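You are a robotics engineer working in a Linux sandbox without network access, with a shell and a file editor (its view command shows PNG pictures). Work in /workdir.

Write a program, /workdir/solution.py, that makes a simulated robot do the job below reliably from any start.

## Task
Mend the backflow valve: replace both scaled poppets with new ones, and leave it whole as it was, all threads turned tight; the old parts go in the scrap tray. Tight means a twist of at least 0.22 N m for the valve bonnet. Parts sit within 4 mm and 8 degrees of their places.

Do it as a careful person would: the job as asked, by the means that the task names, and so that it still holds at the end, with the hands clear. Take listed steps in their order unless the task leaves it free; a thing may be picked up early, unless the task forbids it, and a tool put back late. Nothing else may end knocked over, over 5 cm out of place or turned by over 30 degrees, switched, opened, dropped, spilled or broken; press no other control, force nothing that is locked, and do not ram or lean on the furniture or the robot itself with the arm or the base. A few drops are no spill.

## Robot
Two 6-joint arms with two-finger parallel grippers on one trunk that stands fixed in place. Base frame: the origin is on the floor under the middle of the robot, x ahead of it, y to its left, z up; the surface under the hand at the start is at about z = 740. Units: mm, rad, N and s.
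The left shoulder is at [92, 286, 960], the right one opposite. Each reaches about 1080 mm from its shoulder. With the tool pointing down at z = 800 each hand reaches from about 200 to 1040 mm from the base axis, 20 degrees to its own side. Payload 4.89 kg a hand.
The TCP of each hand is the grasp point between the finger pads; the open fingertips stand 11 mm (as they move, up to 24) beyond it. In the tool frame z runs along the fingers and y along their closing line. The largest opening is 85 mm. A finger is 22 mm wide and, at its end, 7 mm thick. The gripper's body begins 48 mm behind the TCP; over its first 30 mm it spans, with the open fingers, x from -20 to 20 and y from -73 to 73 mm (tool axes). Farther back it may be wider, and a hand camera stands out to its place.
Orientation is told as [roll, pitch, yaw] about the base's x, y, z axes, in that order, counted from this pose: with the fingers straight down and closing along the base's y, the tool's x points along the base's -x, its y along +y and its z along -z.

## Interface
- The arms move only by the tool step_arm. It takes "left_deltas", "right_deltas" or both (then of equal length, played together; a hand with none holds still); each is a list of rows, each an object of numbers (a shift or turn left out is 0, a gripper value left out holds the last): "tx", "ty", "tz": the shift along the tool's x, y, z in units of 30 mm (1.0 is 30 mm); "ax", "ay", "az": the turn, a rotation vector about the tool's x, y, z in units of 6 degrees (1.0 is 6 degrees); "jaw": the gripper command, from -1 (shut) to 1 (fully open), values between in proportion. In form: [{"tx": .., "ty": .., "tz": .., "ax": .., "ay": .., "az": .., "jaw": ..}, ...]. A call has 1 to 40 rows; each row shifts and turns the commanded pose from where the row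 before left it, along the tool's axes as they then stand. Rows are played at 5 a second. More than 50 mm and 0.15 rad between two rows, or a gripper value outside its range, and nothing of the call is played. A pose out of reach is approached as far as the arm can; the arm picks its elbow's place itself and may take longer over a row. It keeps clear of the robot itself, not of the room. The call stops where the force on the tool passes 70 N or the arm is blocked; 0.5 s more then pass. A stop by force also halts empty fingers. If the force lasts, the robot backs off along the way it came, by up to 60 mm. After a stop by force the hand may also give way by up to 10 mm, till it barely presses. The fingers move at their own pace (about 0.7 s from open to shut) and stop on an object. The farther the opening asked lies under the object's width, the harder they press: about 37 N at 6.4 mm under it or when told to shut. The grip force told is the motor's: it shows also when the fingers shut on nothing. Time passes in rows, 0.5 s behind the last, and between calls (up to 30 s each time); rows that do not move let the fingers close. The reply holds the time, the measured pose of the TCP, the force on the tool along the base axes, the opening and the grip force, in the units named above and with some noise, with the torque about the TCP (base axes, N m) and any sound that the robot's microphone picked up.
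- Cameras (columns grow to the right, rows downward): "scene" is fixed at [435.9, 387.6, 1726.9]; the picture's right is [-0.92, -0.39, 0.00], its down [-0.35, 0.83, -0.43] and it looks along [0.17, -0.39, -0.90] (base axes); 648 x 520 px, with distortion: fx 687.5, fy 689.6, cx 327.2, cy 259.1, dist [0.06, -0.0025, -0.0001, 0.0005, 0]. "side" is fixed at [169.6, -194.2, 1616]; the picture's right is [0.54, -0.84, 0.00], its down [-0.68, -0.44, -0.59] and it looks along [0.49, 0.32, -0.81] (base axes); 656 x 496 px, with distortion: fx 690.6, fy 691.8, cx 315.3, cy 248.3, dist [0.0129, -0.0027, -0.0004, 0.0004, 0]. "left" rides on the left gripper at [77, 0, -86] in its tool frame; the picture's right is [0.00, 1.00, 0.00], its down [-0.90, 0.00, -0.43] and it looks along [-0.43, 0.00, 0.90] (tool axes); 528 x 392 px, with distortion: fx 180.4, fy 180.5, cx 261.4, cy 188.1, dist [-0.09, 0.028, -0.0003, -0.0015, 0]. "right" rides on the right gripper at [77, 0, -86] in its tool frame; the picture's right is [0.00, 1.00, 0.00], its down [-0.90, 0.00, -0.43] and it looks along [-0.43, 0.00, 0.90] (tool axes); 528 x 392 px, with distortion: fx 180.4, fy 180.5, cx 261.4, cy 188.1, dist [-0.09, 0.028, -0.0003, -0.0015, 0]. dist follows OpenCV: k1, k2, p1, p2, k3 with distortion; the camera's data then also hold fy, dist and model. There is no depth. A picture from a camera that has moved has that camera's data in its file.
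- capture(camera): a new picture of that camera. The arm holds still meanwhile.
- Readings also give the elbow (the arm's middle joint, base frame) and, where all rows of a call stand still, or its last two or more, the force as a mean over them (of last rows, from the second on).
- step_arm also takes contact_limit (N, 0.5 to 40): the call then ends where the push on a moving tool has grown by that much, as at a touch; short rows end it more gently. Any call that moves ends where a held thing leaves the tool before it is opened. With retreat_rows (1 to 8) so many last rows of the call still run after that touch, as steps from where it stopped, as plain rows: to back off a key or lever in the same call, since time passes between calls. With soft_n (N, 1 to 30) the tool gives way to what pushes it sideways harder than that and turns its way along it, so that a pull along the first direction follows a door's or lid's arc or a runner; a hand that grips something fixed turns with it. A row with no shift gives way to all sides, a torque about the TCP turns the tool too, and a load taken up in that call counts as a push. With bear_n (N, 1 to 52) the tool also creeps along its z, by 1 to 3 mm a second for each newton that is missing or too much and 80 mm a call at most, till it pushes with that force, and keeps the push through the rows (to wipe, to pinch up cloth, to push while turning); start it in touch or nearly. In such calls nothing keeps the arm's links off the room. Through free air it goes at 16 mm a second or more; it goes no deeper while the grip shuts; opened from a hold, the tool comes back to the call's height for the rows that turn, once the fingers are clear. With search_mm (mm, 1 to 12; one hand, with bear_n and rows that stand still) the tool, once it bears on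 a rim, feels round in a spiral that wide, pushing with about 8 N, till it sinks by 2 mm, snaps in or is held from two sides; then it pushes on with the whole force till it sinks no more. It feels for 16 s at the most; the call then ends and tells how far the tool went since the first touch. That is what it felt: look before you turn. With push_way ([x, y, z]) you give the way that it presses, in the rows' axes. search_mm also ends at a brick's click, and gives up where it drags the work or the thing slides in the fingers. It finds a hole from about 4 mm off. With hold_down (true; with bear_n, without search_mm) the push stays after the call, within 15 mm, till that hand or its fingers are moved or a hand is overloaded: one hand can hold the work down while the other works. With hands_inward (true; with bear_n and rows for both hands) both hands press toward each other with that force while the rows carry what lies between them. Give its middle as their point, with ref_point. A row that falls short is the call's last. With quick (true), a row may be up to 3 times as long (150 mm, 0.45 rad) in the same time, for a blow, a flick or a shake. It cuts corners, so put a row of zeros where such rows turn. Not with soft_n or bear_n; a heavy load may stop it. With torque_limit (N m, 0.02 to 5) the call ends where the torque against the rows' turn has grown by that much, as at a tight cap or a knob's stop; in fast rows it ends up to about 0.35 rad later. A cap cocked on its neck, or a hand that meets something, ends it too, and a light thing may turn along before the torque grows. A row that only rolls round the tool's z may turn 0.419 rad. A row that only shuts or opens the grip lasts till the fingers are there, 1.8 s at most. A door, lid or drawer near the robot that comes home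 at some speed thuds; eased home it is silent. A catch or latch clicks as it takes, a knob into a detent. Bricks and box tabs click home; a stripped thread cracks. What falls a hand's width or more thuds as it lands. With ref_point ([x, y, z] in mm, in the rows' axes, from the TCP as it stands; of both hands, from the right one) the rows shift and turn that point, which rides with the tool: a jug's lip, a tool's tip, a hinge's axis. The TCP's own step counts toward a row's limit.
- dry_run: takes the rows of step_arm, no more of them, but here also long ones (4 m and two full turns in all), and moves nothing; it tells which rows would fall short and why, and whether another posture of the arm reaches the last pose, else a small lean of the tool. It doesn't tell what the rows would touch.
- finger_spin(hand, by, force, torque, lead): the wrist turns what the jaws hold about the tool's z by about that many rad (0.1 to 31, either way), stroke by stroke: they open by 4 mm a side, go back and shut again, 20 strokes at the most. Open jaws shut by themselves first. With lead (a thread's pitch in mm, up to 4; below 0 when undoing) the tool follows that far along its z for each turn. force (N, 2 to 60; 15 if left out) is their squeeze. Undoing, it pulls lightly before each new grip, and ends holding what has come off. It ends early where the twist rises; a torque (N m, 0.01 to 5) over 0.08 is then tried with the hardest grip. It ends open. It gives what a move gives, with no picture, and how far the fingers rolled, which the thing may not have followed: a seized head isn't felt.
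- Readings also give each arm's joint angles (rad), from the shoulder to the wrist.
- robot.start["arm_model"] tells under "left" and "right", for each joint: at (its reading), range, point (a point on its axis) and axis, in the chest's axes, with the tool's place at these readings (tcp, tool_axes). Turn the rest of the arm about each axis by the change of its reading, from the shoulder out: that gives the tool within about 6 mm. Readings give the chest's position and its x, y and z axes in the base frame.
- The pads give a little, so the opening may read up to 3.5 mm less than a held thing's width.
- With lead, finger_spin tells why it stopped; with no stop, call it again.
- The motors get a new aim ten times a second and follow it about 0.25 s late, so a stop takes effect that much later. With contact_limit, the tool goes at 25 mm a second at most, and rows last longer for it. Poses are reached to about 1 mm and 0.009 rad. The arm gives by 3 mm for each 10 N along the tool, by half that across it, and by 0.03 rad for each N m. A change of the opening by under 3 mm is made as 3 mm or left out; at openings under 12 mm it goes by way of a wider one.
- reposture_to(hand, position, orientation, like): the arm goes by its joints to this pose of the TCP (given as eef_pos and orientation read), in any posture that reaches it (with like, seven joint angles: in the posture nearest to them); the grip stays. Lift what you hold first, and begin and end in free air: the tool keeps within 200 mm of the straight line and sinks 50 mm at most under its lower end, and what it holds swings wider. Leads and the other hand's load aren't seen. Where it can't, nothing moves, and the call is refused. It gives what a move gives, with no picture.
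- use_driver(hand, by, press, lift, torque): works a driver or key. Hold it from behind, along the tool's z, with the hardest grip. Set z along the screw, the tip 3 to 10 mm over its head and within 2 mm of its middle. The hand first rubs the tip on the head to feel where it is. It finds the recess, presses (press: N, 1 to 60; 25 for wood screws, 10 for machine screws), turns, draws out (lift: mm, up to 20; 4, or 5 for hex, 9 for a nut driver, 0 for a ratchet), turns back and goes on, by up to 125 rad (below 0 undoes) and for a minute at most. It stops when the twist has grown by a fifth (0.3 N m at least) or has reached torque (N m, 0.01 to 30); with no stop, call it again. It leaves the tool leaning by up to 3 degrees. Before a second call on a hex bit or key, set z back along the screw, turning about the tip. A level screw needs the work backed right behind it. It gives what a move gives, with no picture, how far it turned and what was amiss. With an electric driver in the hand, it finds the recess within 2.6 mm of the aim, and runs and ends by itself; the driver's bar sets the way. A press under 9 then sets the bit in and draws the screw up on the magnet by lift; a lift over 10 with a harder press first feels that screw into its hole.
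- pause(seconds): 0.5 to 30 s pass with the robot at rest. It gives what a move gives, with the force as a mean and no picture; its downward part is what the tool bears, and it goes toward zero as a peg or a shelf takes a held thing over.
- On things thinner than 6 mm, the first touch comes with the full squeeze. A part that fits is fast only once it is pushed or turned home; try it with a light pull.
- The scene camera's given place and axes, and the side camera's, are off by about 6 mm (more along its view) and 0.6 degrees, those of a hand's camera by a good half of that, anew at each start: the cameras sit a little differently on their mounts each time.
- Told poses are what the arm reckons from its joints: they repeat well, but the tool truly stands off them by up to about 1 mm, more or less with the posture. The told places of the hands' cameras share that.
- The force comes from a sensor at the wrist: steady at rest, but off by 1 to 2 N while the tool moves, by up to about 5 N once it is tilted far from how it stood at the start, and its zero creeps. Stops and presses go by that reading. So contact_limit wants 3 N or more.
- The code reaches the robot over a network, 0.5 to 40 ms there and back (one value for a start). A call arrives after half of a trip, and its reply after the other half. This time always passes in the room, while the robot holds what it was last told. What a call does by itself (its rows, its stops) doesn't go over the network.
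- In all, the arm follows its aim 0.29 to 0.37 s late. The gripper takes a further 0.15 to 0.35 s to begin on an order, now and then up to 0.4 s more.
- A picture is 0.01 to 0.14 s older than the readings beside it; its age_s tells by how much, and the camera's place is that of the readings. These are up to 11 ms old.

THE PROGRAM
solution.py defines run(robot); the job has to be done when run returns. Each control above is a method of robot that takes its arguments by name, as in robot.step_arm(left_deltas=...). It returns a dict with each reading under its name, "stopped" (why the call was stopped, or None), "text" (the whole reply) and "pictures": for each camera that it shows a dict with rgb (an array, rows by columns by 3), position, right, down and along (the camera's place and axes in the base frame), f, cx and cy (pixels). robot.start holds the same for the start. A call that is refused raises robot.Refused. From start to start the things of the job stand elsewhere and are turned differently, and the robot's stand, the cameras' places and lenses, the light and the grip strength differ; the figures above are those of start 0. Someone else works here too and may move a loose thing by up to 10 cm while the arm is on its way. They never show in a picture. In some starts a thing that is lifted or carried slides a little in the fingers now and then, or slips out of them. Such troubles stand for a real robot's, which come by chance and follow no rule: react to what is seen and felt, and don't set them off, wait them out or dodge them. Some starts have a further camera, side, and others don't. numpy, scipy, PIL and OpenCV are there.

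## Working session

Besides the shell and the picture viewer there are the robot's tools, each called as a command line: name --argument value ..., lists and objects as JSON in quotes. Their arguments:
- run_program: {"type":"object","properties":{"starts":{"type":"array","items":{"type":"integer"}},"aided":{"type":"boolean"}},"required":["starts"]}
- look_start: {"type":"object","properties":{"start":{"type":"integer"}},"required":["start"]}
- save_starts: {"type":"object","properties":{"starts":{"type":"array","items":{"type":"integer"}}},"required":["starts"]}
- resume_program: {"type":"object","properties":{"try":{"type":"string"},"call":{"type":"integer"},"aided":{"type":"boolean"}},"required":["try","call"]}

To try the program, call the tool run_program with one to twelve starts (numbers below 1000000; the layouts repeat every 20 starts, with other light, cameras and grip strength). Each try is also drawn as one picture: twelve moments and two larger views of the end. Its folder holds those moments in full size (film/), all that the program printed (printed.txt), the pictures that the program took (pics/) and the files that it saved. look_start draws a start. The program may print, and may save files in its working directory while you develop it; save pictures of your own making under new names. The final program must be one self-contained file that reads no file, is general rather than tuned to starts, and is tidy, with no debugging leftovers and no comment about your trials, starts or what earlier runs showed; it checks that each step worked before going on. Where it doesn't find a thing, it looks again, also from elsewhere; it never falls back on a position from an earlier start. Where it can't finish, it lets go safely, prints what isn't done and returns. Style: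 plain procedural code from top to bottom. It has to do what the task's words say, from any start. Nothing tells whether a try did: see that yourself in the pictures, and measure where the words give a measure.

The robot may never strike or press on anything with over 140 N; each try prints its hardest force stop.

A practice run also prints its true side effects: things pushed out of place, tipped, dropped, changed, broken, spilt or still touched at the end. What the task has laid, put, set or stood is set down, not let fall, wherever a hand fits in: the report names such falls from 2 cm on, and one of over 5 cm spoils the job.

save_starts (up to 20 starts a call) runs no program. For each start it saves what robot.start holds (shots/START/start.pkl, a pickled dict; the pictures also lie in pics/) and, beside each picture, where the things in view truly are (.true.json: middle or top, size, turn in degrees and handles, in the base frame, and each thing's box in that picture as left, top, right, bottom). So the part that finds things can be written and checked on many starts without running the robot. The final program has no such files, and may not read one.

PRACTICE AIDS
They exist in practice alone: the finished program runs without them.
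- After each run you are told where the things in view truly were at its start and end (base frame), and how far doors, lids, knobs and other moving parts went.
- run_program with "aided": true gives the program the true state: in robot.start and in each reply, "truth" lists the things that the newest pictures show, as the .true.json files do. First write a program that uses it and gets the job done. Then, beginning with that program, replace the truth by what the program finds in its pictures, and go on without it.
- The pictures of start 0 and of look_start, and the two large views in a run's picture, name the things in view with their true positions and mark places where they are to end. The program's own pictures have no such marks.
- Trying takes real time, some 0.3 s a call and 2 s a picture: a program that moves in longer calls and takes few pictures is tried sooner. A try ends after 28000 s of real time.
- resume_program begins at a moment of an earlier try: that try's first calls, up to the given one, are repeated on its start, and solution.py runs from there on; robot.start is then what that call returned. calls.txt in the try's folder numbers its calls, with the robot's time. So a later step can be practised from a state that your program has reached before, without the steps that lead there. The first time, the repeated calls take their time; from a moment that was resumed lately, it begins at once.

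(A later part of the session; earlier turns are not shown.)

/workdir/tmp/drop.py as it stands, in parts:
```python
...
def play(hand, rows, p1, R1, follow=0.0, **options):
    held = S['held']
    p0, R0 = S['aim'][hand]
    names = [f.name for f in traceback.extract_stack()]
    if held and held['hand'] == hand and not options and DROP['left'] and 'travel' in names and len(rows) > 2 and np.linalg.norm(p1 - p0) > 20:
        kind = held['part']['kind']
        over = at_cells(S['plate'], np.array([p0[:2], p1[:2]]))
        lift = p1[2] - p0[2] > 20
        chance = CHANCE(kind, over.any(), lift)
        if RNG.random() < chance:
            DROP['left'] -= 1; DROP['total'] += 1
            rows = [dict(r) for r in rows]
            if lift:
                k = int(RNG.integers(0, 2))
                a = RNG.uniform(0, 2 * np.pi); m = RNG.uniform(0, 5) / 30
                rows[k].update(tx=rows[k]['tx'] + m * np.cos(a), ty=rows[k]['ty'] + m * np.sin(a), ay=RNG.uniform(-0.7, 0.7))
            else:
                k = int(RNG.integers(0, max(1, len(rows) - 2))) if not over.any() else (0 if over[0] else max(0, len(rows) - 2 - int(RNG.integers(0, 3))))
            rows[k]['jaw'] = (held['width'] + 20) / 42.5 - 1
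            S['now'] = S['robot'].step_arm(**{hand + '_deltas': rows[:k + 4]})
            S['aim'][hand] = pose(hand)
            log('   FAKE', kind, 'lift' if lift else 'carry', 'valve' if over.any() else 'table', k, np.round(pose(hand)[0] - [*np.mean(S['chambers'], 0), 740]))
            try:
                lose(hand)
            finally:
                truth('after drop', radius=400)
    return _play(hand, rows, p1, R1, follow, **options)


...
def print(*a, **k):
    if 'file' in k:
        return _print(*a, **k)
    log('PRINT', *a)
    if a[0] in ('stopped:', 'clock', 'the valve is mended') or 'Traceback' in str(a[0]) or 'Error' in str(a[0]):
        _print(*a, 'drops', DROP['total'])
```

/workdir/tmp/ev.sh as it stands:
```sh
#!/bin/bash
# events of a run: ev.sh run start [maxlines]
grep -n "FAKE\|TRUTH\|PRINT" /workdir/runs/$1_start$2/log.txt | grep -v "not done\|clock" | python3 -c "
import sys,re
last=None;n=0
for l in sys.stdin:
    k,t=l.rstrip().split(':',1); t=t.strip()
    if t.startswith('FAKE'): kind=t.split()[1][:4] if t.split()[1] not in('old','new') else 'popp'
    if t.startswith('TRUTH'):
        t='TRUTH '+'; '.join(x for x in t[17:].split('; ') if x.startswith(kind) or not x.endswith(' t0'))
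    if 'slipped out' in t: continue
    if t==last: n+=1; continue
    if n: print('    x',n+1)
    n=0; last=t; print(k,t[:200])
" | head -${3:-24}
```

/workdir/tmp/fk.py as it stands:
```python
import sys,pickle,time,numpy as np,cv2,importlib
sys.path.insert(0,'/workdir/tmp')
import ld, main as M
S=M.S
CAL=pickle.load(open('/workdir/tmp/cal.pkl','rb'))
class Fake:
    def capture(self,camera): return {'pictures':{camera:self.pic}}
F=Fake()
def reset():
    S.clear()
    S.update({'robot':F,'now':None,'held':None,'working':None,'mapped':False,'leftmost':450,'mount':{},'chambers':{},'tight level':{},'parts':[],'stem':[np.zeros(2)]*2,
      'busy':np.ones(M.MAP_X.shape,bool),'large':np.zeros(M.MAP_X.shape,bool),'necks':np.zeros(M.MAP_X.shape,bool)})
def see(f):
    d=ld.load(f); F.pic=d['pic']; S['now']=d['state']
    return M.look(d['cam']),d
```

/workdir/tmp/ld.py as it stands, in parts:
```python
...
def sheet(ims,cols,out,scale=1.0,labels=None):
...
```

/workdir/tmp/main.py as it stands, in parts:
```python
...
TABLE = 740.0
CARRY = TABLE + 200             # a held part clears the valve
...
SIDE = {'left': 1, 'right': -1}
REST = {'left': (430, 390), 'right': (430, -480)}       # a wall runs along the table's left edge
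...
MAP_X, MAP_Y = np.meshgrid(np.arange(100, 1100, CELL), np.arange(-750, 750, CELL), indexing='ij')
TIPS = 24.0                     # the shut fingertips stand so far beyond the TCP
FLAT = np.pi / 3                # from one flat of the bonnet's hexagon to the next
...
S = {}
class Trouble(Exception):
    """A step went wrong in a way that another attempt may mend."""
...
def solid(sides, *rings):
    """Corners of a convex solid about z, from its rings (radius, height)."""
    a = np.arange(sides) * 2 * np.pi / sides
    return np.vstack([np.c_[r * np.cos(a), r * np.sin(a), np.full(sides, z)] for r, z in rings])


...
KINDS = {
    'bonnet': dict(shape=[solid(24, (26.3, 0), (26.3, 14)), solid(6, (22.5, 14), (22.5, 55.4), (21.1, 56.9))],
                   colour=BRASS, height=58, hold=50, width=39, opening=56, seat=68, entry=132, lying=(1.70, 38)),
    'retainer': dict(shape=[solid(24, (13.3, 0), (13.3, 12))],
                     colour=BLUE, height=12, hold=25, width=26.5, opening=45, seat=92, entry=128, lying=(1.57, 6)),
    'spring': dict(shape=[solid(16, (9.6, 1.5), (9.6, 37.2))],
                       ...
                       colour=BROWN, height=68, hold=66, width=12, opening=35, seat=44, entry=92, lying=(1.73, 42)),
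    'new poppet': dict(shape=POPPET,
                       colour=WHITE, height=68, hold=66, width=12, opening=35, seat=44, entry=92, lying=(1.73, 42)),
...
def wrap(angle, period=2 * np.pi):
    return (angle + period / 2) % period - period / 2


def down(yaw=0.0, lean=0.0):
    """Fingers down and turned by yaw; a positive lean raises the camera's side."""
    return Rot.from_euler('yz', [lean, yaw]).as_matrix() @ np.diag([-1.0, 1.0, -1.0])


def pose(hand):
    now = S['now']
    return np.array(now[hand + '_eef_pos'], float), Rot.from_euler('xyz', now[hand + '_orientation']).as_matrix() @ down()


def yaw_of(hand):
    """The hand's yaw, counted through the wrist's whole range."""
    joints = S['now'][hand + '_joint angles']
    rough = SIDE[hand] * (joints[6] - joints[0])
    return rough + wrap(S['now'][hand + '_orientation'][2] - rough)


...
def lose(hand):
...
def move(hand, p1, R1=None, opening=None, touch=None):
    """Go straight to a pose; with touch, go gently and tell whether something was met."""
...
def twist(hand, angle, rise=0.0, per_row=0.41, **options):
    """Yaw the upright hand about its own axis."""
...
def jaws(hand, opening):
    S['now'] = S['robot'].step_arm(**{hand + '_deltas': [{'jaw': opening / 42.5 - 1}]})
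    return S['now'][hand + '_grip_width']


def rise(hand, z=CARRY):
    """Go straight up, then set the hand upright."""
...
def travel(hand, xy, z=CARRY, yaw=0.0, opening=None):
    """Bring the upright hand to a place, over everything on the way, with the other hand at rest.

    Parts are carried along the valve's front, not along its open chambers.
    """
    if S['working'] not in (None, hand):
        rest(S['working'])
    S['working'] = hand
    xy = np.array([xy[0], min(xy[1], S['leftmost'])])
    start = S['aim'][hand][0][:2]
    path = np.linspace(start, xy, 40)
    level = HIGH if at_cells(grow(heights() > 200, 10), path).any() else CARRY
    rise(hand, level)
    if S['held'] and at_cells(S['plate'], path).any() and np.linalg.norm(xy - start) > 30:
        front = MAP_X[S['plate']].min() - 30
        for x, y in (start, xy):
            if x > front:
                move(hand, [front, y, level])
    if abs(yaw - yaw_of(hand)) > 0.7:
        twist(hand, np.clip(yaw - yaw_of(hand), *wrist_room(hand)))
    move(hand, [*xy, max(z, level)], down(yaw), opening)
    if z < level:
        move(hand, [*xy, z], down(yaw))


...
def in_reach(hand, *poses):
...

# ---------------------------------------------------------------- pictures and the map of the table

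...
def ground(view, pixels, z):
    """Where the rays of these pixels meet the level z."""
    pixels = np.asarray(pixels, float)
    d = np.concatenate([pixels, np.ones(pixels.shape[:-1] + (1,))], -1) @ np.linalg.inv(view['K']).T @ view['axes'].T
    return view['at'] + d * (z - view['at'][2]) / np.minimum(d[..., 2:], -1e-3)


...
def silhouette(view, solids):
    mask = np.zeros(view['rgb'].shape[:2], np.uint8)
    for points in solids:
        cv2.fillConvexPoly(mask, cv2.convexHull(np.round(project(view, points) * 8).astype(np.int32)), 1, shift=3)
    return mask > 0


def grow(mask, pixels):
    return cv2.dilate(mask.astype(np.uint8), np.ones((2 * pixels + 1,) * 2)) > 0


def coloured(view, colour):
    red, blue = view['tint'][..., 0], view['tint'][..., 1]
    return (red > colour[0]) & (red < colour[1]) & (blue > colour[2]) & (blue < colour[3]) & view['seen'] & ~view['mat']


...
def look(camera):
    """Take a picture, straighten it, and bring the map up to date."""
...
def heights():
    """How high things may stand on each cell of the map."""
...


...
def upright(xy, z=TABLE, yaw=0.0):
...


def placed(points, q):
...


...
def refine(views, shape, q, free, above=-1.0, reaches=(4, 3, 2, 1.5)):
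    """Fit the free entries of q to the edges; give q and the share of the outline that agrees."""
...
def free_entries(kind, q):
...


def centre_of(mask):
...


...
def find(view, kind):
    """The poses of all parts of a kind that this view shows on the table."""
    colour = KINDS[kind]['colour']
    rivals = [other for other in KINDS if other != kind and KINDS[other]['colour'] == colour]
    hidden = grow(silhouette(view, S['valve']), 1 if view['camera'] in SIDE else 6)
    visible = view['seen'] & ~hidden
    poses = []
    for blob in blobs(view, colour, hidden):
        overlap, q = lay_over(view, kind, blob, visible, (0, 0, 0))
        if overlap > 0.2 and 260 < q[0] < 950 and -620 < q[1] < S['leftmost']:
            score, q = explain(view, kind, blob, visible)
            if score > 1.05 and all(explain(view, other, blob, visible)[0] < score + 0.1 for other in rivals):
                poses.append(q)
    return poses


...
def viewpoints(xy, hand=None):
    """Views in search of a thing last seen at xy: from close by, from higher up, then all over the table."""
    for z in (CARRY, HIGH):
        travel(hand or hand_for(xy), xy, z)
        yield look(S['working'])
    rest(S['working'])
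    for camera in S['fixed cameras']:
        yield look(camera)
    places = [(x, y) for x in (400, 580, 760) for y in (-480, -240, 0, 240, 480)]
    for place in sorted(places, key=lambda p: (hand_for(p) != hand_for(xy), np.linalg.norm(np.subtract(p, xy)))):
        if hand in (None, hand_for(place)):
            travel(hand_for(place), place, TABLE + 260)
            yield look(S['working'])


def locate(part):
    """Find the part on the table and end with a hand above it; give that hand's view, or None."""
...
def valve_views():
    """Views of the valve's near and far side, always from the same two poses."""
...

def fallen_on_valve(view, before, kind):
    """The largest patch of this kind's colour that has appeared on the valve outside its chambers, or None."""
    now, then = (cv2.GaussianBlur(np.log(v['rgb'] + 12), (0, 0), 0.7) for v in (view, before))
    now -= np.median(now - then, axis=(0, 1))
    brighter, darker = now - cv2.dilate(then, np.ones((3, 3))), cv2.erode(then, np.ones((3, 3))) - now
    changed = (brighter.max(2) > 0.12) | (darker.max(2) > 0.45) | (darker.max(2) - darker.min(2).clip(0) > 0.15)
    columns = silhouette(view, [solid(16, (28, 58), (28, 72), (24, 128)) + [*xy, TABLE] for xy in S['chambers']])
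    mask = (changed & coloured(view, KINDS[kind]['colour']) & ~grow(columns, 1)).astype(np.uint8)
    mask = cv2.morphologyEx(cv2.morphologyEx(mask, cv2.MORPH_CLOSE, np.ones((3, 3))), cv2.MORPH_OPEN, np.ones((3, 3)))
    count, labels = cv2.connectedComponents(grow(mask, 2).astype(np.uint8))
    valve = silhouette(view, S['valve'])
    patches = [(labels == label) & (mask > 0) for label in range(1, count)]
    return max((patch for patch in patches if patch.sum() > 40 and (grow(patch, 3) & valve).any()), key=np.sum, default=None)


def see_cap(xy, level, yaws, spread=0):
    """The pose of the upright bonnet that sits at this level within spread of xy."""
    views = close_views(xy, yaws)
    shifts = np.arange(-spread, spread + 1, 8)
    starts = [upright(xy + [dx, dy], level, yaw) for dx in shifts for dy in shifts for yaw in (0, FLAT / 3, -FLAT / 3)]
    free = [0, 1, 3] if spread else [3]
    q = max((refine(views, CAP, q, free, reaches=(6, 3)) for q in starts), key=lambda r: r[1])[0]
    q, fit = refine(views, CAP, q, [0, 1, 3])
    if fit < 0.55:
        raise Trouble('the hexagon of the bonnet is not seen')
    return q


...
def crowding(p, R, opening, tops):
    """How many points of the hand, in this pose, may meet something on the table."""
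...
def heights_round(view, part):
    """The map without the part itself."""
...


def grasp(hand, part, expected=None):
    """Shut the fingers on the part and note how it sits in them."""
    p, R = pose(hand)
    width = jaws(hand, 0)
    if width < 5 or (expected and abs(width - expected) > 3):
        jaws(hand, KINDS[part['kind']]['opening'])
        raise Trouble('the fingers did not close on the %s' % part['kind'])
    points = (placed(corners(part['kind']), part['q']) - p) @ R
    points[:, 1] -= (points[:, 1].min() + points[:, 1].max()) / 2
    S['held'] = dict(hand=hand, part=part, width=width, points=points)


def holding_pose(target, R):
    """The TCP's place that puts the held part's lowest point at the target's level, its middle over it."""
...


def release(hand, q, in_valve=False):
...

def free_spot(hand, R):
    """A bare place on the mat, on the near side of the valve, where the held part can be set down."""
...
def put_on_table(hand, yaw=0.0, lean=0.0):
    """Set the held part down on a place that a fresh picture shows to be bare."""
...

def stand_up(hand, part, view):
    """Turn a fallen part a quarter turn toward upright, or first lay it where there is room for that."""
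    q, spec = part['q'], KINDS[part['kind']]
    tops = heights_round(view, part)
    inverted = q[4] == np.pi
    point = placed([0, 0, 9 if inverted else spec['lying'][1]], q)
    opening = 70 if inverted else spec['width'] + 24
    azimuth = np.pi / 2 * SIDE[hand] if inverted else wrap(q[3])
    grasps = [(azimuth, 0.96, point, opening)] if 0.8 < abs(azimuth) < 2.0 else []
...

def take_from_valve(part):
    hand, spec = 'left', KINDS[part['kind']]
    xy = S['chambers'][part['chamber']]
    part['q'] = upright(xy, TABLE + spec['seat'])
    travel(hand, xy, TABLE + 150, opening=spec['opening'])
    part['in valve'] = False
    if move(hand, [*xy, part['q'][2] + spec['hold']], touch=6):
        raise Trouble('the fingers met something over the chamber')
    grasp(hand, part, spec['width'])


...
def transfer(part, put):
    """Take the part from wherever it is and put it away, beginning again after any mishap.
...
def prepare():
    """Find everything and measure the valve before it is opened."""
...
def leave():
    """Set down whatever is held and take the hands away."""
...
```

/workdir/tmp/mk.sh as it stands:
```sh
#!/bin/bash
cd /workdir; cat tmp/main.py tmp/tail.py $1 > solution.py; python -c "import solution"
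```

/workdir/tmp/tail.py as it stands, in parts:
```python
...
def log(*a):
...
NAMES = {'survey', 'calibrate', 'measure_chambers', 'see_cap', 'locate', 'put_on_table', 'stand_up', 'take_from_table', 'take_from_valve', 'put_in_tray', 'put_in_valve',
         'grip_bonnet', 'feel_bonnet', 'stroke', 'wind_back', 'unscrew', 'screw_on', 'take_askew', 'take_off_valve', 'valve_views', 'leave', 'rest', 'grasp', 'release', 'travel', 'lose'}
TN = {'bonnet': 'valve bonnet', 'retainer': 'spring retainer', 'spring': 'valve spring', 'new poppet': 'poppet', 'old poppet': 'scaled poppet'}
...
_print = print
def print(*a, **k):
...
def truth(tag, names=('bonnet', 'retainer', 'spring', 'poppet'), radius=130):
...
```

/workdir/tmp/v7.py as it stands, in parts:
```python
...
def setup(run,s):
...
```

```bash
cd /workdir; f() { sed -n "$2,$3p" runs/019_start$1/log.txt | grep -v "travel l\|shows\|PIC" | cut -c1-185; }; f 0 225 245; echo; echo ----9; f 9 125 145;  echo ----2; f 2 384 440 | grep -v "put_on_table l\|release"; tmp/ev.sh 019 3 60 | tail -22
```

```text
PRINT the bonnet lies on the valve: lifting it off
#193 take_from_table>take_off_valve l 290.4 p [588.0, 163.8, 793.7] o [0.005, 0.0, -1.571] j -1.349 F [-0.8, -0.5, 1.3] T 0.0 w 59.2 | stopped in row 27 (left hand): touch; .. the row's
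#194 take_from_table>take_off_valve l 291.3 p [587.6, 163.8, 797.9] o [0.003, -0.002, -1.572] j -1.351 F [-0.4, -0.4, -0.3] T -0.02 w 59.2 | 
#195 take_from_table>take_off_valve>grasp l 292.8 p [594.9, 163.9, 800.5] o [0.016, -0.004, -1.571] j -1.353 F [21.9, -2.4, 2.3] T -0.12 w 40.7 | 
   GRASP bonnet 1 40.7 [-0.   0.  38.6]
#197 >take_off_valve>put_on_table>travel>lose l 297.6 p [587.0, 163.9, 900.4] o [0.0, 0.0, -1.571] j -1.351 F [-0.4, -0.4, -0.6] T 0.0 w 0.0 | 
PRINT the bonnet slipped out of the fingers
#202 unscrew>feel_bonnet l 305.1 p [596.6, 114.7, 879.5] o [0.002, 0.0, 0.003] j 0.302 F [-0.7, -1.1, 0.1] T 0.0 w 0.0 | 
#203 unscrew>feel_bonnet l 306.3 p [596.4, 114.7, 905.1] o [0.002, 0.0, 0.003] j 0.302 F [-0.4, -1.0, -0.8] T -0.01 w 0.0 | 
   FEEL None

----9
PRINT the fingers did not close on the bonnet
PRINT the bonnet lies on the valve: lifting it off
#116 take_from_table>take_off_valve l 178.8 p [640.9, 70.7, 798.9] o [0.002, -0.004, 1.311] j 1.655 F [-0.1, 0.3, 1.3] T 0.01 w 59.5 | stopped in row 26 (left hand): touch; .. the row's
#117 take_from_table>take_off_valve l 179.7 p [640.6, 71.1, 804.0] o [-0.001, -0.003, 1.311] j 1.655 F [0.5, -0.1, -0.4] T -0.01 w 59.2 | 
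#118 take_from_table>take_off_valve>grasp l 181.2 p [644.5, 71.5, 805.9] o [-0.014, -0.002, 1.325] j 1.665 F [10.8, 0.1, 2.2] T 0.49 w 39.1 | 
   GRASP bonnet 0 39.1 [-0.1 -0.  44.7]
#120 >take_off_valve>put_on_table>travel>lose l 185.9 p [640.6, 71.3, 891.3] o [-0.002, 0.002, 1.307] j 1.648 F [0.2, -0.1, -0.7] T -0.01 w 0.0 | 
PRINT the bonnet slipped out of the fingers
----2
   SIGHT old poppet 1 (array([745.2, 423.4, 757.1]), array([-16.9,  99.1,  30. ]), 'truth-d [ 3.7 -0.7] z 751.0 tilt 100 yaw -96.0')
   SIGHT old poppet 1 (array([748.6, 421.7, 757.1]), array([-16.1,  99.1,  30. ]), 'truth-d [0.1 0.6] z 751.0 tilt 100 yaw -96.0')
PRINT the old poppet has fallen over: standing it up
#312 take_from_table>stand_up l 435.8 p [780.9, 412.4, 939.9] o [0.002, 0.0, 1.289] j 1.112 F [0.0, 0.3, -0.2] T 0.0 w 85.1 | 
#313 take_from_table>stand_up l 437.4 p [781.2, 412.3, 829.4] o [-0.004, -0.002, 1.288] j 1.112 F [0.0, 0.7, 0.5] T 0.02 w 85.1 | 
#314 take_from_table>stand_up l 441.4 p [781.6, 412.2, 774.5] o [-0.009, 0.002, 1.286] j 1.108 F [0.3, 1.1, 0.4] T 0.0 w 85.1 | stopped in row 17 (left hand): touch; .. the row's line, 
#315 take_from_table>stand_up l 442.1 p [780.5, 411.8, 776.8] o [-0.007, 0.002, 1.286] j 1.11 F [0.2, 0.1, -0.5] T -0.01 w 85.1 | 
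#316 take_from_table>stand_up>grasp l 444.1 p [783.6, 412.2, 789.0] o [-0.016, -0.002, 1.288] j 1.11 F [2.3, -1.1, 21.7] T 0.0 w 8.3 | 
   GRASP old poppet 1 8.3 [-0.7 14.7 22.6]
#317 take_from_table>stand_up l 445.9 p [780.6, 412.2, 939.7] o [-0.002, 0.002, 1.288] j 1.11 F [-0.3, 0.5, 0.5] T -0.02 w 8.3 | 
   SIGHT old poppet 1 None
   SIGHT old poppet 1 None
   SIGHT old poppet 1 None
#332 take_from_table>locate>rest l 462.3 p [559.7, 241.7, 1049.5] o [-0.002, -0.002, -0.002] j 0.086 F [0.5, 0.8, -0.1] T -0.02 w 35.2 | 
#333 take_from_table>locate>rest l 464.3 p [429.8, 389.9, 1050.2] o [-0.002, -0.002, -0.002] j -0.291 F [0.2, -0.2, -0.2] T -0.02 w 35.2 | 
   SIGHT old poppet 1 (array([678.1, 311.9, 740. ]), array([0., 0., 0.]), '')
   SIGHT old poppet 1 (array([588.7, 234.6, 757.1]), array([-89.4,  99.1,  30. ]), '')
PRINT the old poppet has fallen over: standing it up
#339 take_from_table>stand_up l 471.0 p [588.6, 193.2, 940.5] o [0.0, 0.0, -1.555] j -1.386 F [-0.3, 0.2, -0.1] T 0.0 w 35.2 | 
#340 take_from_table>stand_up l 472.5 p [588.9, 193.2, 829.6] o [-0.002, 0.0, -1.555] j -1.386 F [0.0, 1.0, 0.0] T 0.01 w 35.2 | 
#341 take_from_table>stand_up l 476.5 p [589.3, 193.9, 765.1] o [0.0, 0.0, -1.555] j -1.388 F [-0.2, 0.2, 0.3] T 0.02 w 35.2 | 
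#342 take_from_table>stand_up>grasp l 477.9 p [589.3, 193.9, 765.1] o [0.0, 0.0, -1.564] j -1.396 F [-0.3, 0.3, 0.3] T 0.01 w 11.5 | 
   GRASP old poppet 1 11.5 [22.  -0.1 11. ]
#343 take_from_table>stand_up l 479.7 p [588.6, 193.2, 940.7] o [0.0, -0.002, -1.564] j -1.395 F [0.1, 0.4, -0.5] T -0.03 w 11.5 | 
    x 2
871 PRINT the spring lies on the valve: lifting it off
879 PRINT the fingers did not close on the spring
887 PRINT the spring lies on the valve: lifting it off
895 PRINT the fingers did not close on the spring
903 PRINT the spring lies on the valve: lifting it off
911 PRINT the fingers did not close on the spring
919 PRINT the spring lies on the valve: lifting it off
927 PRINT the fingers did not close on the spring
935 PRINT the spring lies on the valve: lifting it off
943 PRINT the fingers did not close on the spring
951 PRINT the spring lies on the valve: lifting it off
959 PRINT the fingers did not close on the spring
967 PRINT the spring lies on the valve: lifting it off
975 PRINT the fingers did not close on the spring
983 PRINT the spring lies on the valve: lifting it off
991 PRINT the fingers did not close on the spring
999 PRINT the spring lies on the valve: lifting it off
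1007 PRINT the fingers did not close on the spring
1015 PRINT the spring lies on the valve: lifting it off
1023 PRINT the fingers did not close on the spring
1024 PRINT stopped: the spring of chamber 2 could not be handled
```

```bash
cd /workdir; python - <<'EOF'
p='/workdir/tmp/main.py'; s=open(p).read()
def rep(a,b,n=1):
    global s
    assert s.count(a)==n,(a,s.count(a))
    s=s.replace(a,b)
def swap(a,b,new):
    global s
    i=s.index(a); j=s.index(b)
    s=s[:i]+new+s[j:]

swap('def fallen_on_valve(','def see_cap(','''def fallen_on_valve(view, before, kind):
    """The largest patch of this kind's colour that has appeared on the valve's plate, or None."""
    now, then = (cv2.GaussianBlur(np.log(v['rgb'] + 12), (0, 0), 0.7) for v in (view, before))
    now -= np.median(now - then, axis=(0, 1))
    change = now - np.clip(now, cv2.erode(then, np.ones((3, 3))), cv2.dilate(then, np.ones((3, 3))))
    changed = (change.max(2) > 0.4) | (change.min(2) < -0.6) | (np.ptp(change, axis=2) > 0.2)     # more than a shadow
    columns = silhouette(view, [solid(16, (28, 58), (28, 72), (24, 128)) + [*xy, TABLE] for xy in S['chambers']])
    mask = (changed & coloured(view, KINDS[kind]['colour']) & ~grow(columns, 1)).astype(np.uint8)
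    mask = cv2.morphologyEx(cv2.morphologyEx(mask, cv2.MORPH_CLOSE, np.ones((5, 5))), cv2.MORPH_OPEN, np.ones((3, 3)))
    count, labels = cv2.connectedComponents(grow(mask, 2).astype(np.uint8))
    patches = [(labels == label) & (mask > 0) for label in range(1, count)]
    valve, least = grow(silhouette(view, S['valve']), 3), 0.1 * KINDS[kind]['width'] * KINDS[kind]['height'] + 30
    return max((patch for patch in patches if patch.sum() > least and (patch & valve).any() and
                (patch & ~silhouette(view, S['valve'][1:2])).sum() > 0.4 * patch.sum()), key=np.sum, default=None)


''')

swap('def stand_up(','def take_from_valve(','''def reach_down(hand, p, opening):
    """Lower the open fingers round a fallen part, as far as they go; tell by how much they stay too high."""
    if move(hand, p, touch=5):
        move(hand, S['aim'][hand][0] + [0, 0, 2 + 13 * (opening / 85) ** 2])        # shutting lengthens the fingers
    return S['aim'][hand][0][2] - p[2]


def try_lifting(hand, part):
    """Shut the fingers, and make sure with a light pull that they hold something loose."""
    grasp(hand, part)
    if np.linalg.norm(S['now'][hand + '_contact_force']) > 25 or move(hand, S['aim'][hand][0] + [0, 0, 16], touch=12):
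        release(hand, part['q'])
        raise Trouble('what the fingers hold does not lift')


def take_fallen(hand, part, view, may_lean):
    """Take a part that lies on its side or head, if possible with the hand leaning to its top; give yaw and lean."""
    q, spec = part['q'], KINDS[part['kind']]
    tops = heights_round(view, part)
    inverted = q[4] == np.pi
    point = placed([0, 0, 9 if inverted else spec['lying'][1]], q)
    opening = 70 if inverted else spec['width'] + 22
    azimuth = np.pi / 2 * SIDE[hand] if inverted else wrap(q[3])
    grasps = [(0, azimuth, 0.96, point, opening)] if may_lean and 0.8 < abs(azimuth) < 2.0 else []
    grasps += [(1, yaw, 0.0, point, opening) for yaw in (azimuth, wrap(azimuth + np.pi))]
    grasps += [(12, wrap(azimuth + np.pi / 2, np.pi), 0.0, placed([0, 0, spec['height'] / 2], q), min(spec['height'] + 22, 85))]
    choices = []
    for rank, yaw, lean, point, opening in grasps:
        R = down(yaw, lean)
        depth = min(16, (point[2] - TABLE - 4 - 11 * np.sin(lean)) / np.cos(lean))
        p = point + (depth - 22) * R[:, 2]
        crowd = crowding(p, R, opening, tops) + crowding(p + [0, 0, 30], R, opening, tops)
        if abs(yaw) < 2.0 and (not lean or (not crowd and in_reach(hand, ([*p[:2], CARRY], R), (p, R)))):
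            choices.append((crowd + rank + 50 * part.setdefault('failed', []).count(rank), rank, yaw, lean, p, opening))
    _, rank, yaw, lean, p, opening = min(choices, key=lambda c: c[0])
    part['failed'].append(rank)
    travel(hand, p[:2], yaw=yaw, opening=opening)
    move(hand, [*p[:2], CARRY], down(yaw, lean))
    move(hand, p + [0, 0, 65])
    if reach_down(hand, p, opening) > 18:
        raise Trouble('the fingers met something beside the fallen %s' % part['kind'])
    try_lifting(hand, part)
    part['failed'] = []
    rise(hand)
    return yaw, lean


def stand_up(hand, part, view):
    """Turn a fallen part a quarter turn toward upright, or first lay it crosswise where there is room for that."""
    azimuth, tilt = part['q'][3:5]
    yaw, lean = take_fallen(hand, part, view, True)
    if lean:
        put_on_table(hand, np.pi / 2 * np.sign(yaw), -min(tilt - lean, 0.78))
    else:
        put_on_table(hand, min((wrap(yaw - azimuth + side * np.pi / 2) for side in (1, -1)), key=lambda a: abs(a - yaw)))


def take_off_valve(part):
    """If the part has fallen on the valve's plate, lift it off as it lies and put it on the table."""
    spec = KINDS[part['kind']]
    sightings = [(view, fallen_on_valve(view, before, part['kind'])) for view, before in zip(valve_views(), S['bare valve'])]
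    sightings = [(view, patch) for view, patch in sightings if patch is not None]
    if not sightings:
        return
    view, patch = max(sightings, key=lambda s: s[1].sum())
    points = ground(view, np.argwhere(patch)[:, ::-1], TABLE + 6 + spec['width'] / 2)[:, :2]
    centre = points.mean(0)
    tops = np.maximum(heights() * ~grow(S['plate'], 12), S['valve tops'])
    choices = []
    for yaw in np.arange(-6, 7) * np.pi / 12:
        extent = np.ptp(points @ [-np.sin(yaw), np.cos(yaw)])
        opening = min(max(extent, spec['width']) + 20, 85)
        choices.append((6 * crowding(np.r_[centre, TABLE + 35], down(yaw), opening, tops) + extent + abs(yaw), yaw, opening))
    _, yaw, opening = min(choices)
    print('the %s lies on the valve: lifting it off' % part['kind'])
    travel('left', centre, TABLE + 150, yaw, opening)
    reach_down('left', np.r_[centre, TABLE + TIPS + 2], opening)
    part['q'] = upright(centre, TABLE + 3)
    try_lifting('left', part)
    put_on_table('left', yaw)


def take_from_table(part):
    kind, spec = part['kind'], KINDS[part['kind']]
    if part.pop('dropped', False):
        take_off_valve(part)
    for _ in range(6):
        view = locate(part)
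        if view is None:
            part['in valve'] = part['dropped'] = True
            raise Trouble('the %s is not on the table' % kind)
        hand, q = view['camera'], part['q']
        if q[4] == 0:
            break
        print('the %s has fallen over' % kind)
        if kind == 'old poppet':
            return take_fallen(hand, part, view, False)
        stand_up(hand, part, view)
    else:
        raise Trouble('the %s does not stand' % kind)
    tops = heights_round(view, part)
    yaws = wrap(q[3], FLAT) + FLAT * np.arange(-1, 2) if kind == 'bonnet' else np.arange(-3, 4) * np.pi / 6
    yaw = min(yaws, key=lambda a: abs(a) + crowding(q[:3] + [0, 0, spec['hold']], down(a), spec['opening'], tops))
    if abs(yaw) > 0.7:
        twist(hand, yaw - yaw_of(hand))
    move(hand, q[:3] + [0, 0, spec['height'] + 45], down(yaw), spec['opening'])
    close, fit = refine([look(hand)], spec['shape'], q, free_entries(kind, q))
    if fit < 0.45 or np.linalg.norm(close[:2] - q[:2]) > 5:
        raise Trouble('the %s is no longer where it was' % kind)
    part['q'] = close
    R = down(yaw + (wrap(close[3] - yaw, FLAT) if kind == 'bonnet' else 0))
    if move(hand, close[:3] + [0, 0, spec['hold']], R, touch=6) and pose(hand)[0][2] > TABLE + spec['hold'] + 4:
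        raise Trouble('the fingers met something beside the %s' % kind)
    last, fit = refine([look(hand)], spec['shape'], close, [0, 1])
    if fit < 0.3 or np.linalg.norm(last[:2] - close[:2]) > 2.5:
        raise Trouble('the %s is no longer between the fingers' % kind)
    grasp(hand, part, spec['width'])


''')
rep("""    S['held'] = dict(hand=hand, part=part, width=width, points=points)
""","""    S['held'] = dict(hand=hand, part=part, width=width, points=points)
    part['dropped'] = False
""")
rep("260 < q[0] < 950","210 < q[0] < 990")
open(p,'w').write(s)
p='/workdir/tmp/tail.py'; s=open(p).read()
rep("'take_askew', ","'take_askew', 'take_fallen', 'try_lifting', ")
open(p,'w').write(s)
EOF
cd tmp; cat > v8.py <<'EOF'
from v7 import *
run=sys.argv[1]
ims=[];lab=[]
for d0 in sorted(glob.glob(f'/workdir/runs/{run}_*')):
    s=d0.split('start')[1]
    fs=setup(run,s); ref=[see(f)[0] for f in fs[:2]]
    last=None
    for k in range(2,len(fs)):
        v,d=see(fs[k])
        for kind in ('bonnet','retainer','spring','old poppet'):
            p=M.fallen_on_valve(v,ref[k%2],kind)
            if p is not None:
                c=M.centre_of(p)
                if last is not None and any(kind==a and np.linalg.norm(c-b)<4 for a,b in last): continue
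                last=(last or [])+[(kind,c)]
                im=v['rgb'].astype(np.uint8).copy(); im[M.grow(p,1)&~p]=(255,0,255)
                ims.append(im[60:210,130:400]); lab.append(f'{s} {kind} {p.sum()}')
print(len(ims)); ld.sheet(ims[:24],4,'c.png',1.4,lab)
EOF
python v8.py 019
```

```text
2
```

View /workdir/tmp/c.png

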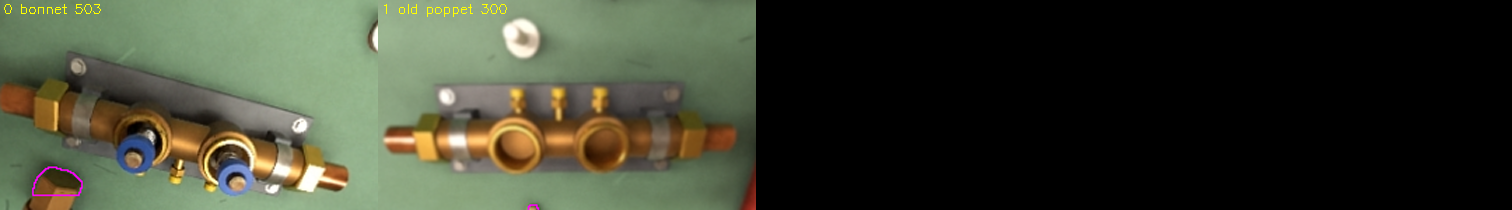

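```bash
cd /workdir; sed -i "s/valve, least = grow(silhouette(view, S\['valve'\]), 3),/plate, least = grow(silhouette(view, S['valve'][:1]), 2),/; s/(patch \& valve).any() and/(patch \& plate).any() and/" tmp/main.py; grep -n "plate, least" -A2 tmp/main.py
cat > tmp/tort.py <<'EOF'


# practice only: tip parts over to exercise the recovery code
RNG = np.random.default_rng(int(time.time() * 1000) % 100000)
MODE = {}


def dropper(hand):
    if MODE.pop('armed', None) is None:
        return put_on_table(hand)
    held = S['held']; kind = held['part']['kind']
    c = np.mean(S['chambers'], 0)
    if MODE['where'] == 'plate':
        side = RNG.choice([-1, 1])
        r = {'bonnet': 52, 'new poppet': 44}.get(kind, 40)
        xy = c + [side * r, RNG.choice([-1, 1]) * RNG.uniform(70, 120) if side < 0 else RNG.uniform(-120, 120)]
        R = down(0, RNG.uniform(-0.3, 0.3)); z = TABLE + RNG.uniform(20, 60); yaw = 0
    else:
        yaw = RNG.uniform(-1.8, 1.8)
        xy = free_spot(hand, down()) + RNG.uniform(-25, 25, 2)
        R = down(yaw, RNG.choice([-1, 1]) * RNG.uniform(0.45, 0.7)); z = TABLE + RNG.uniform(40, 70)
    p = holding_pose([*xy, z], R)
    travel(hand, p[:2], yaw=yaw)
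    move(hand, [*p[:2], CARRY], R)
    move(hand, p, touch=6)
    jaws(hand, min(85, held['width'] + 25))
    S['held'] = None; rise(hand); S['held'] = held
    log('   FAKE', kind, MODE['where'], np.round(xy - c))
    try:
        lose(hand)
    finally:
        truth('after drop', radius=500)


def _run(robot):
    S.clear()
    S.update({'robot': robot, 'now': robot.start, 'held': None, 'working': None, 'mapped': False, 'leftmost': REST['left'][1],
              'mount': {}, 'parts': [], 'stem': [np.zeros(2), np.zeros(2)],
              'busy': np.ones(MAP_X.shape, bool), 'large': np.zeros(MAP_X.shape, bool), 'necks': np.zeros(MAP_X.shape, bool),
              'fixed cameras': [camera for camera in robot.start['pictures'] if camera not in SIDE]})
    S['aim'] = {hand: pose(hand) for hand in SIDE}
    S['wanted'] = {hand: down() for hand in SIDE}
    prepare()
    parts = {p['kind']: p for p in S['parts'] if p['chamber'] == 0}
    for kind in ('bonnet', 'retainer', 'spring'):
        transfer(parts[kind], put_on_table)
    result = []
    for kind, where in PLAN:
        if kind not in parts:
            continue
        MODE.update(armed=True, where=where)
        t0 = S['now']['clock']
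        try:
            transfer(parts[kind], dropper)
            result.append('%s/%s %d' % (kind[:5], where[0], S['now']['clock'] - t0))
        except Unfinished as e:
            result.append('%s/%s FAILED' % (kind[:5], where[0]))
            log('PRINT stopped:', e)
            del parts[kind]
            if S['held']:
                break
    _print(', '.join(result))
    leave()


def print(*a, **k):
    if 'file' in k:
        return _print(*a, **k)
    log('PRINT', *a)
    if 'Traceback' in str(a[0]) or 'Error' in str(a[0]):
        _print(*a)


PLAN = [('bonnet', 'table'), ('spring', 'table'), ('bonnet', 'table'), ('new poppet', 'table'), ('spring', 'plate'), ('retainer', 'plate'), ('bonnet', 'plate')]
EOF
tmp/mk.sh tmp/tort.py
```

```text
606:    plate, least = grow(silhouette(view, S['valve'][:1]), 2), 0.1 * KINDS[kind]['width'] * KINDS[kind]['height'] + 30
607-    return max((patch for patch in patches if patch.sum() > least and (patch & plate).any() and
608-                (patch & ~silhouette(view, S['valve'][1:2])).sum() > 0.4 * patch.sum()), key=np.sum, default=None)
```

run_program --starts '[0,1,2,3,5,6,7,9]' --aided true

```text
start 0: the program ran to its end; ended at 1177 s after 830 calls; force stops 0; side effects: none; picture: runs/020_start0/film.png
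truly, at the start (base frame, mm): poppet middle [733.0, -85.0, 774.0], turned 117.0 degrees; poppet middle [635.0, -213.0, 774.0], turned 69.0 degrees; valve bonnet middle [595.0, 114.0, 831.0], turned -90.0 degrees; valve bonnet middle [595.0, 36.0, 831.0], turned -90.0 degrees; scrap top [635.0, 375.0, 744.0], turned -90.0 degrees; scrap tray middle [635.0, 375.0, 752.0], turned -90.0 degrees; leaflet middle [903.0, -35.0, 873.0], turned -99.0 degrees
truly, at the end (base frame, mm): poppet middle [733.0, -85.0, 774.0], turned 117.0 degrees; poppet middle [455.0, 25.0, 774.0], turned 160.0 degrees; valve spring middle [415.0, 88.0, 760.0], turned -72.0 degrees; spring retainer middle [634.0, 108.0, 752.0], turned -69.0 degrees; valve bonnet middle [595.0, 114.0, 831.0], turned -90.0 degrees; valve bonnet middle [487.0, 100.0, 769.0], turned -150.0 degrees; scaled poppet middle [595.0, 36.0, 818.0], turned -90.0 degrees; scrap top [635.0, 375.0, 744.0], turned -90.0 degrees; scrap tray middle [635.0, 375.0, 752.0], turned -90.0 degrees
bonne/t 63, sprin/t 112, bonne/t 64, new p/t 174, sprin/p 166, retai/p FAILED, bonne/p 77

start 1: the program ran to its end; ended at 1789 s after 1289 calls; force stops 0; side effects: none; picture: runs/020_start1/film.png
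truly, at the start (base frame, mm): poppet middle [505.0, -109.0, 774.0], turned 5.0 degrees; poppet middle [776.0, -416.0, 774.0], turned 166.0 degrees; valve bonnet middle [595.0, -36.0, 831.0], turned -90.0 degrees; valve bonnet middle [595.0, -114.0, 831.0], turned -90.0 degrees; scrap top [635.0, 225.0, 744.0], turned -90.0 degrees; scrap tray middle [635.0, 225.0, 752.0], turned -90.0 degrees
truly, at the end (base frame, mm): poppet middle [505.0, -109.0, 774.0], turned 5.0 degrees; poppet middle [444.0, 53.0, 751.0], turned 98.0 degrees; valve spring middle [407.0, 62.0, 760.0], turned -68.0 degrees; spring retainer middle [444.0, -162.0, 746.0], turned -121.0 degrees; valve bonnet middle [595.0, -36.0, 831.0], turned -90.0 degrees; valve bonnet middle [376.0, -39.0, 763.0], turned -175.0 degrees; scaled poppet middle [397.0, -100.0, 774.0], turned -92.0 degrees; scrap top [635.0, 225.0, 744.0], turned -90.0 degrees; scrap tray middle [635.0, 225.0, 752.0], turned -90.0 degrees
bonne/t 54, sprin/t 47, bonne/t 57, new p/t 259, sprin/p FAILED, retai/p 71, bonne/p FAILED

start 2: the program ran to its end; ended at 2252 s after 1660 calls; force stops 0; side effects: none; picture: runs/020_start2/film.png
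truly, at the start (base frame, mm): poppet middle [533.0, -177.0, 774.0], turned 153.0 degrees; poppet middle [625.0, -188.0, 774.0], turned -70.0 degrees; valve bonnet middle [695.0, 64.0, 831.0], turned -90.0 degrees; valve bonnet middle [695.0, -14.0, 831.0], turned -90.0 degrees; scrap top [735.0, 325.0, 744.0], turned -90.0 degrees; scrap tray middle [735.0, 325.0, 752.0], turned -90.0 degrees
truly, at the end (base frame, mm): poppet middle [533.0, -177.0, 774.0], turned 153.0 degrees; poppet middle [476.0, -2.0, 774.0], turned -169.0 degrees; valve spring middle [589.0, 135.0, 750.0], turned 180.0 degrees; spring retainer middle [456.0, 90.0, 746.0], turned -94.0 degrees; valve bonnet middle [695.0, 64.0, 831.0], turned -90.0 degrees; valve bonnet middle [516.0, 154.0, 769.0], turned 150.0 degrees; scaled poppet middle [695.0, -14.0, 818.0], turned -90.0 degrees; scrap top [735.0, 325.0, 744.0], turned -90.0 degrees; scrap tray middle [735.0, 325.0, 752.0], turned -90.0 degrees
bonne/t 49, sprin/t 106, bonne/t 61, new p/t 160, sprin/p FAILED, retai/p 57, bonne/p 83

start 3: the program ran to its end; ended at 1386 s after 955 calls; force stops 0; side effects: none; picture: runs/020_start3/film.png
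truly, at the start (base frame, mm): poppet middle [760.0, -284.0, 774.0], turned 120.0 degrees; poppet middle [636.0, -297.0, 774.0], turned -94.0 degrees; valve bonnet middle [695.0, 14.0, 831.0], turned -90.0 degrees; valve bonnet middle [695.0, -64.0, 831.0], turned -90.0 degrees; scrap top [735.0, 275.0, 744.0], turned -90.0 degrees; scrap tray middle [735.0, 275.0, 752.0], turned -90.0 degrees
truly, at the end (base frame, mm): poppet middle [553.0, 27.0, 774.0], turned -145.0 degrees; poppet middle [636.0, -297.0, 774.0], turned -94.0 degrees; valve spring middle [728.0, -50.0, 766.0], turned 75.0 degrees; spring retainer middle [493.0, -22.0, 746.0], turned 11.0 degrees; valve bonnet middle [695.0, 14.0, 831.0], turned -90.0 degrees; valve bonnet middle [576.0, -50.0, 769.0], turned -150.0 degrees; scaled poppet middle [695.0, -65.0, 818.0], turned -90.0 degrees; scrap top [735.0, 275.0, 744.0], turned -90.0 degrees; scrap tray middle [735.0, 275.0, 752.0], turned -90.0 degrees
bonne/t 52, sprin/t 135, bonne/t 54, new p/t 432, sprin/p FAILED, retai/p 62, bonne/p 124

start 5: the program ran to its end; ended at 1112 s after 808 calls; force stops 1, the hardest at 70 N; side effects: none; picture: runs/020_start5/film.png
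truly, at the start (base frame, mm): poppet middle [619.0, -363.0, 774.0], turned 18.0 degrees; poppet middle [800.0, -28.0, 774.0], turned -87.0 degrees; valve bonnet middle [695.0, -36.0, 831.0], turned -90.0 degrees; valve bonnet middle [695.0, -114.0, 831.0], turned -90.0 degrees; scrap top [735.0, 225.0, 744.0], turned -90.0 degrees; scrap tray middle [735.0, 225.0, 752.0], turned -90.0 degrees
truly, at the end (base frame, mm): poppet middle [556.0, 34.0, 774.0], turned -83.0 degrees; poppet middle [800.0, -28.0, 774.0], turned -87.0 degrees; valve spring middle [737.0, -17.0, 766.0], turned -179.0 degrees; spring retainer middle [488.0, -26.0, 746.0], turned -146.0 degrees; valve bonnet middle [695.0, -36.0, 831.0], turned -90.0 degrees; valve bonnet middle [488.0, -102.0, 769.0], turned -29.0 degrees; scaled poppet middle [695.0, -114.0, 818.0], turned -90.0 degrees; scrap top [735.0, 225.0, 744.0], turned -90.0 degrees
bonne/t 51, sprin/t 182, bonne/t 54, new p/t 137, sprin/p FAILED, retai/p 54, bonne/p 86

start 6: the program ran to its end; ended at 2043 s after 1489 calls; force stops 0; side effects: none; picture: runs/020_start6/film.png
truly, at the start (base frame, mm): poppet middle [549.0, -12.0, 774.0], turned -145.0 degrees; poppet middle [688.0, -206.0, 774.0], turned 38.0 degrees; valve bonnet middle [695.0, 114.0, 831.0], turned -90.0 degrees; valve bonnet middle [695.0, 36.0, 831.0], turned -90.0 degrees; scrap top [735.0, 375.0, 744.0], turned -90.0 degrees; scrap tray middle [735.0, 375.0, 752.0], turned -90.0 degrees
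truly, at the end (base frame, mm): poppet middle [509.0, 352.0, 774.0], turned 120.0 degrees; poppet middle [688.0, -206.0, 774.0], turned 38.0 degrees; valve spring middle [491.0, 166.0, 760.0], turned 72.0 degrees; spring retainer middle [440.0, 92.0, 746.0], turned -165.0 degrees; valve bonnet middle [695.0, 114.0, 831.0], turned -90.0 degrees; valve bonnet middle [576.0, 186.0, 769.0], turned 30.0 degrees; scaled poppet middle [480.0, 22.0, 774.0], turned -90.0 degrees; scrap top [735.0, 375.0, 744.0], turned -90.0 degrees; scrap tray middle [735.0, 375.0, 752.0], turned -90.0 degrees
bonne/t 62, sprin/t 1107, bonne/t 55, new p/t 144, sprin/p 327, retai/p 92, bonne/p 37

start 7: the program ran to its end; ended at 1144 s after 825 calls; force stops 0; side effects: none; picture: runs/020_start7/film.png
truly, at the start (base frame, mm): poppet middle [747.0, -88.0, 774.0], turned 88.0 degrees; poppet middle [492.0, -213.0, 774.0], turned 124.0 degrees; valve bonnet middle [595.0, 14.0, 831.0], turned -90.0 degrees; valve bonnet middle [595.0, -64.0, 831.0], turned -90.0 degrees; scrap top [635.0, 275.0, 744.0], turned -90.0 degrees; scrap tray middle [635.0, 275.0, 752.0], turned -90.0 degrees; leaflet middle [906.0, 83.0, 873.0], turned -89.0 degrees
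truly, at the end (base frame, mm): 
bonne/t 51, sprin/t 111, bonne/t 54, new p/t 124, sprin/p FAILED, retai/p 59, bonne/p 88

start 9: the program ran to its end; ended at 991 s after 686 calls; force stops 0; side effects: none; picture: runs/020_start9/film.png
truly, at the start (base frame, mm): poppet middle [749.0, 112.0, 774.0], turned -154.0 degrees; poppet middle [754.0, -41.0, 774.0], turned -81.0 degrees; valve bonnet middle [645.0, 114.0, 831.0], turned -90.0 degrees; valve bonnet middle [645.0, 36.0, 831.0], turned -90.0 degrees; scrap top [685.0, 375.0, 744.0], turned -90.0 degrees; scrap tray middle [685.0, 375.0, 752.0], turned -90.0 degrees
truly, at the end (base frame, mm): poppet middle [749.0, 112.0, 774.0], turned -154.0 degrees; poppet middle [450.0, 632.0, 751.0], turned -20.0 degrees; valve spring middle [515.0, 26.0, 760.0], turned 145.0 degrees; spring retainer middle [412.0, 134.0, 746.0], turned -75.0 degrees; valve bonnet middle [645.0, 114.0, 831.0], turned -90.0 degrees; valve bonnet middle [447.0, 46.0, 769.0], turned -30.0 degrees; scaled poppet middle [495.0, 115.0, 774.0], turned -90.0 degrees; scrap top [685.0, 375.0, 744.0], turned -90.0 degrees; scrap tray middle [685.0, 375.0, 752.0], turned -90.0 degrees
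bonne/t 53, sprin/t 48, bonne/t 56, new p/t 199, sprin/p 121, retai/p 182, bonne/p 133
```

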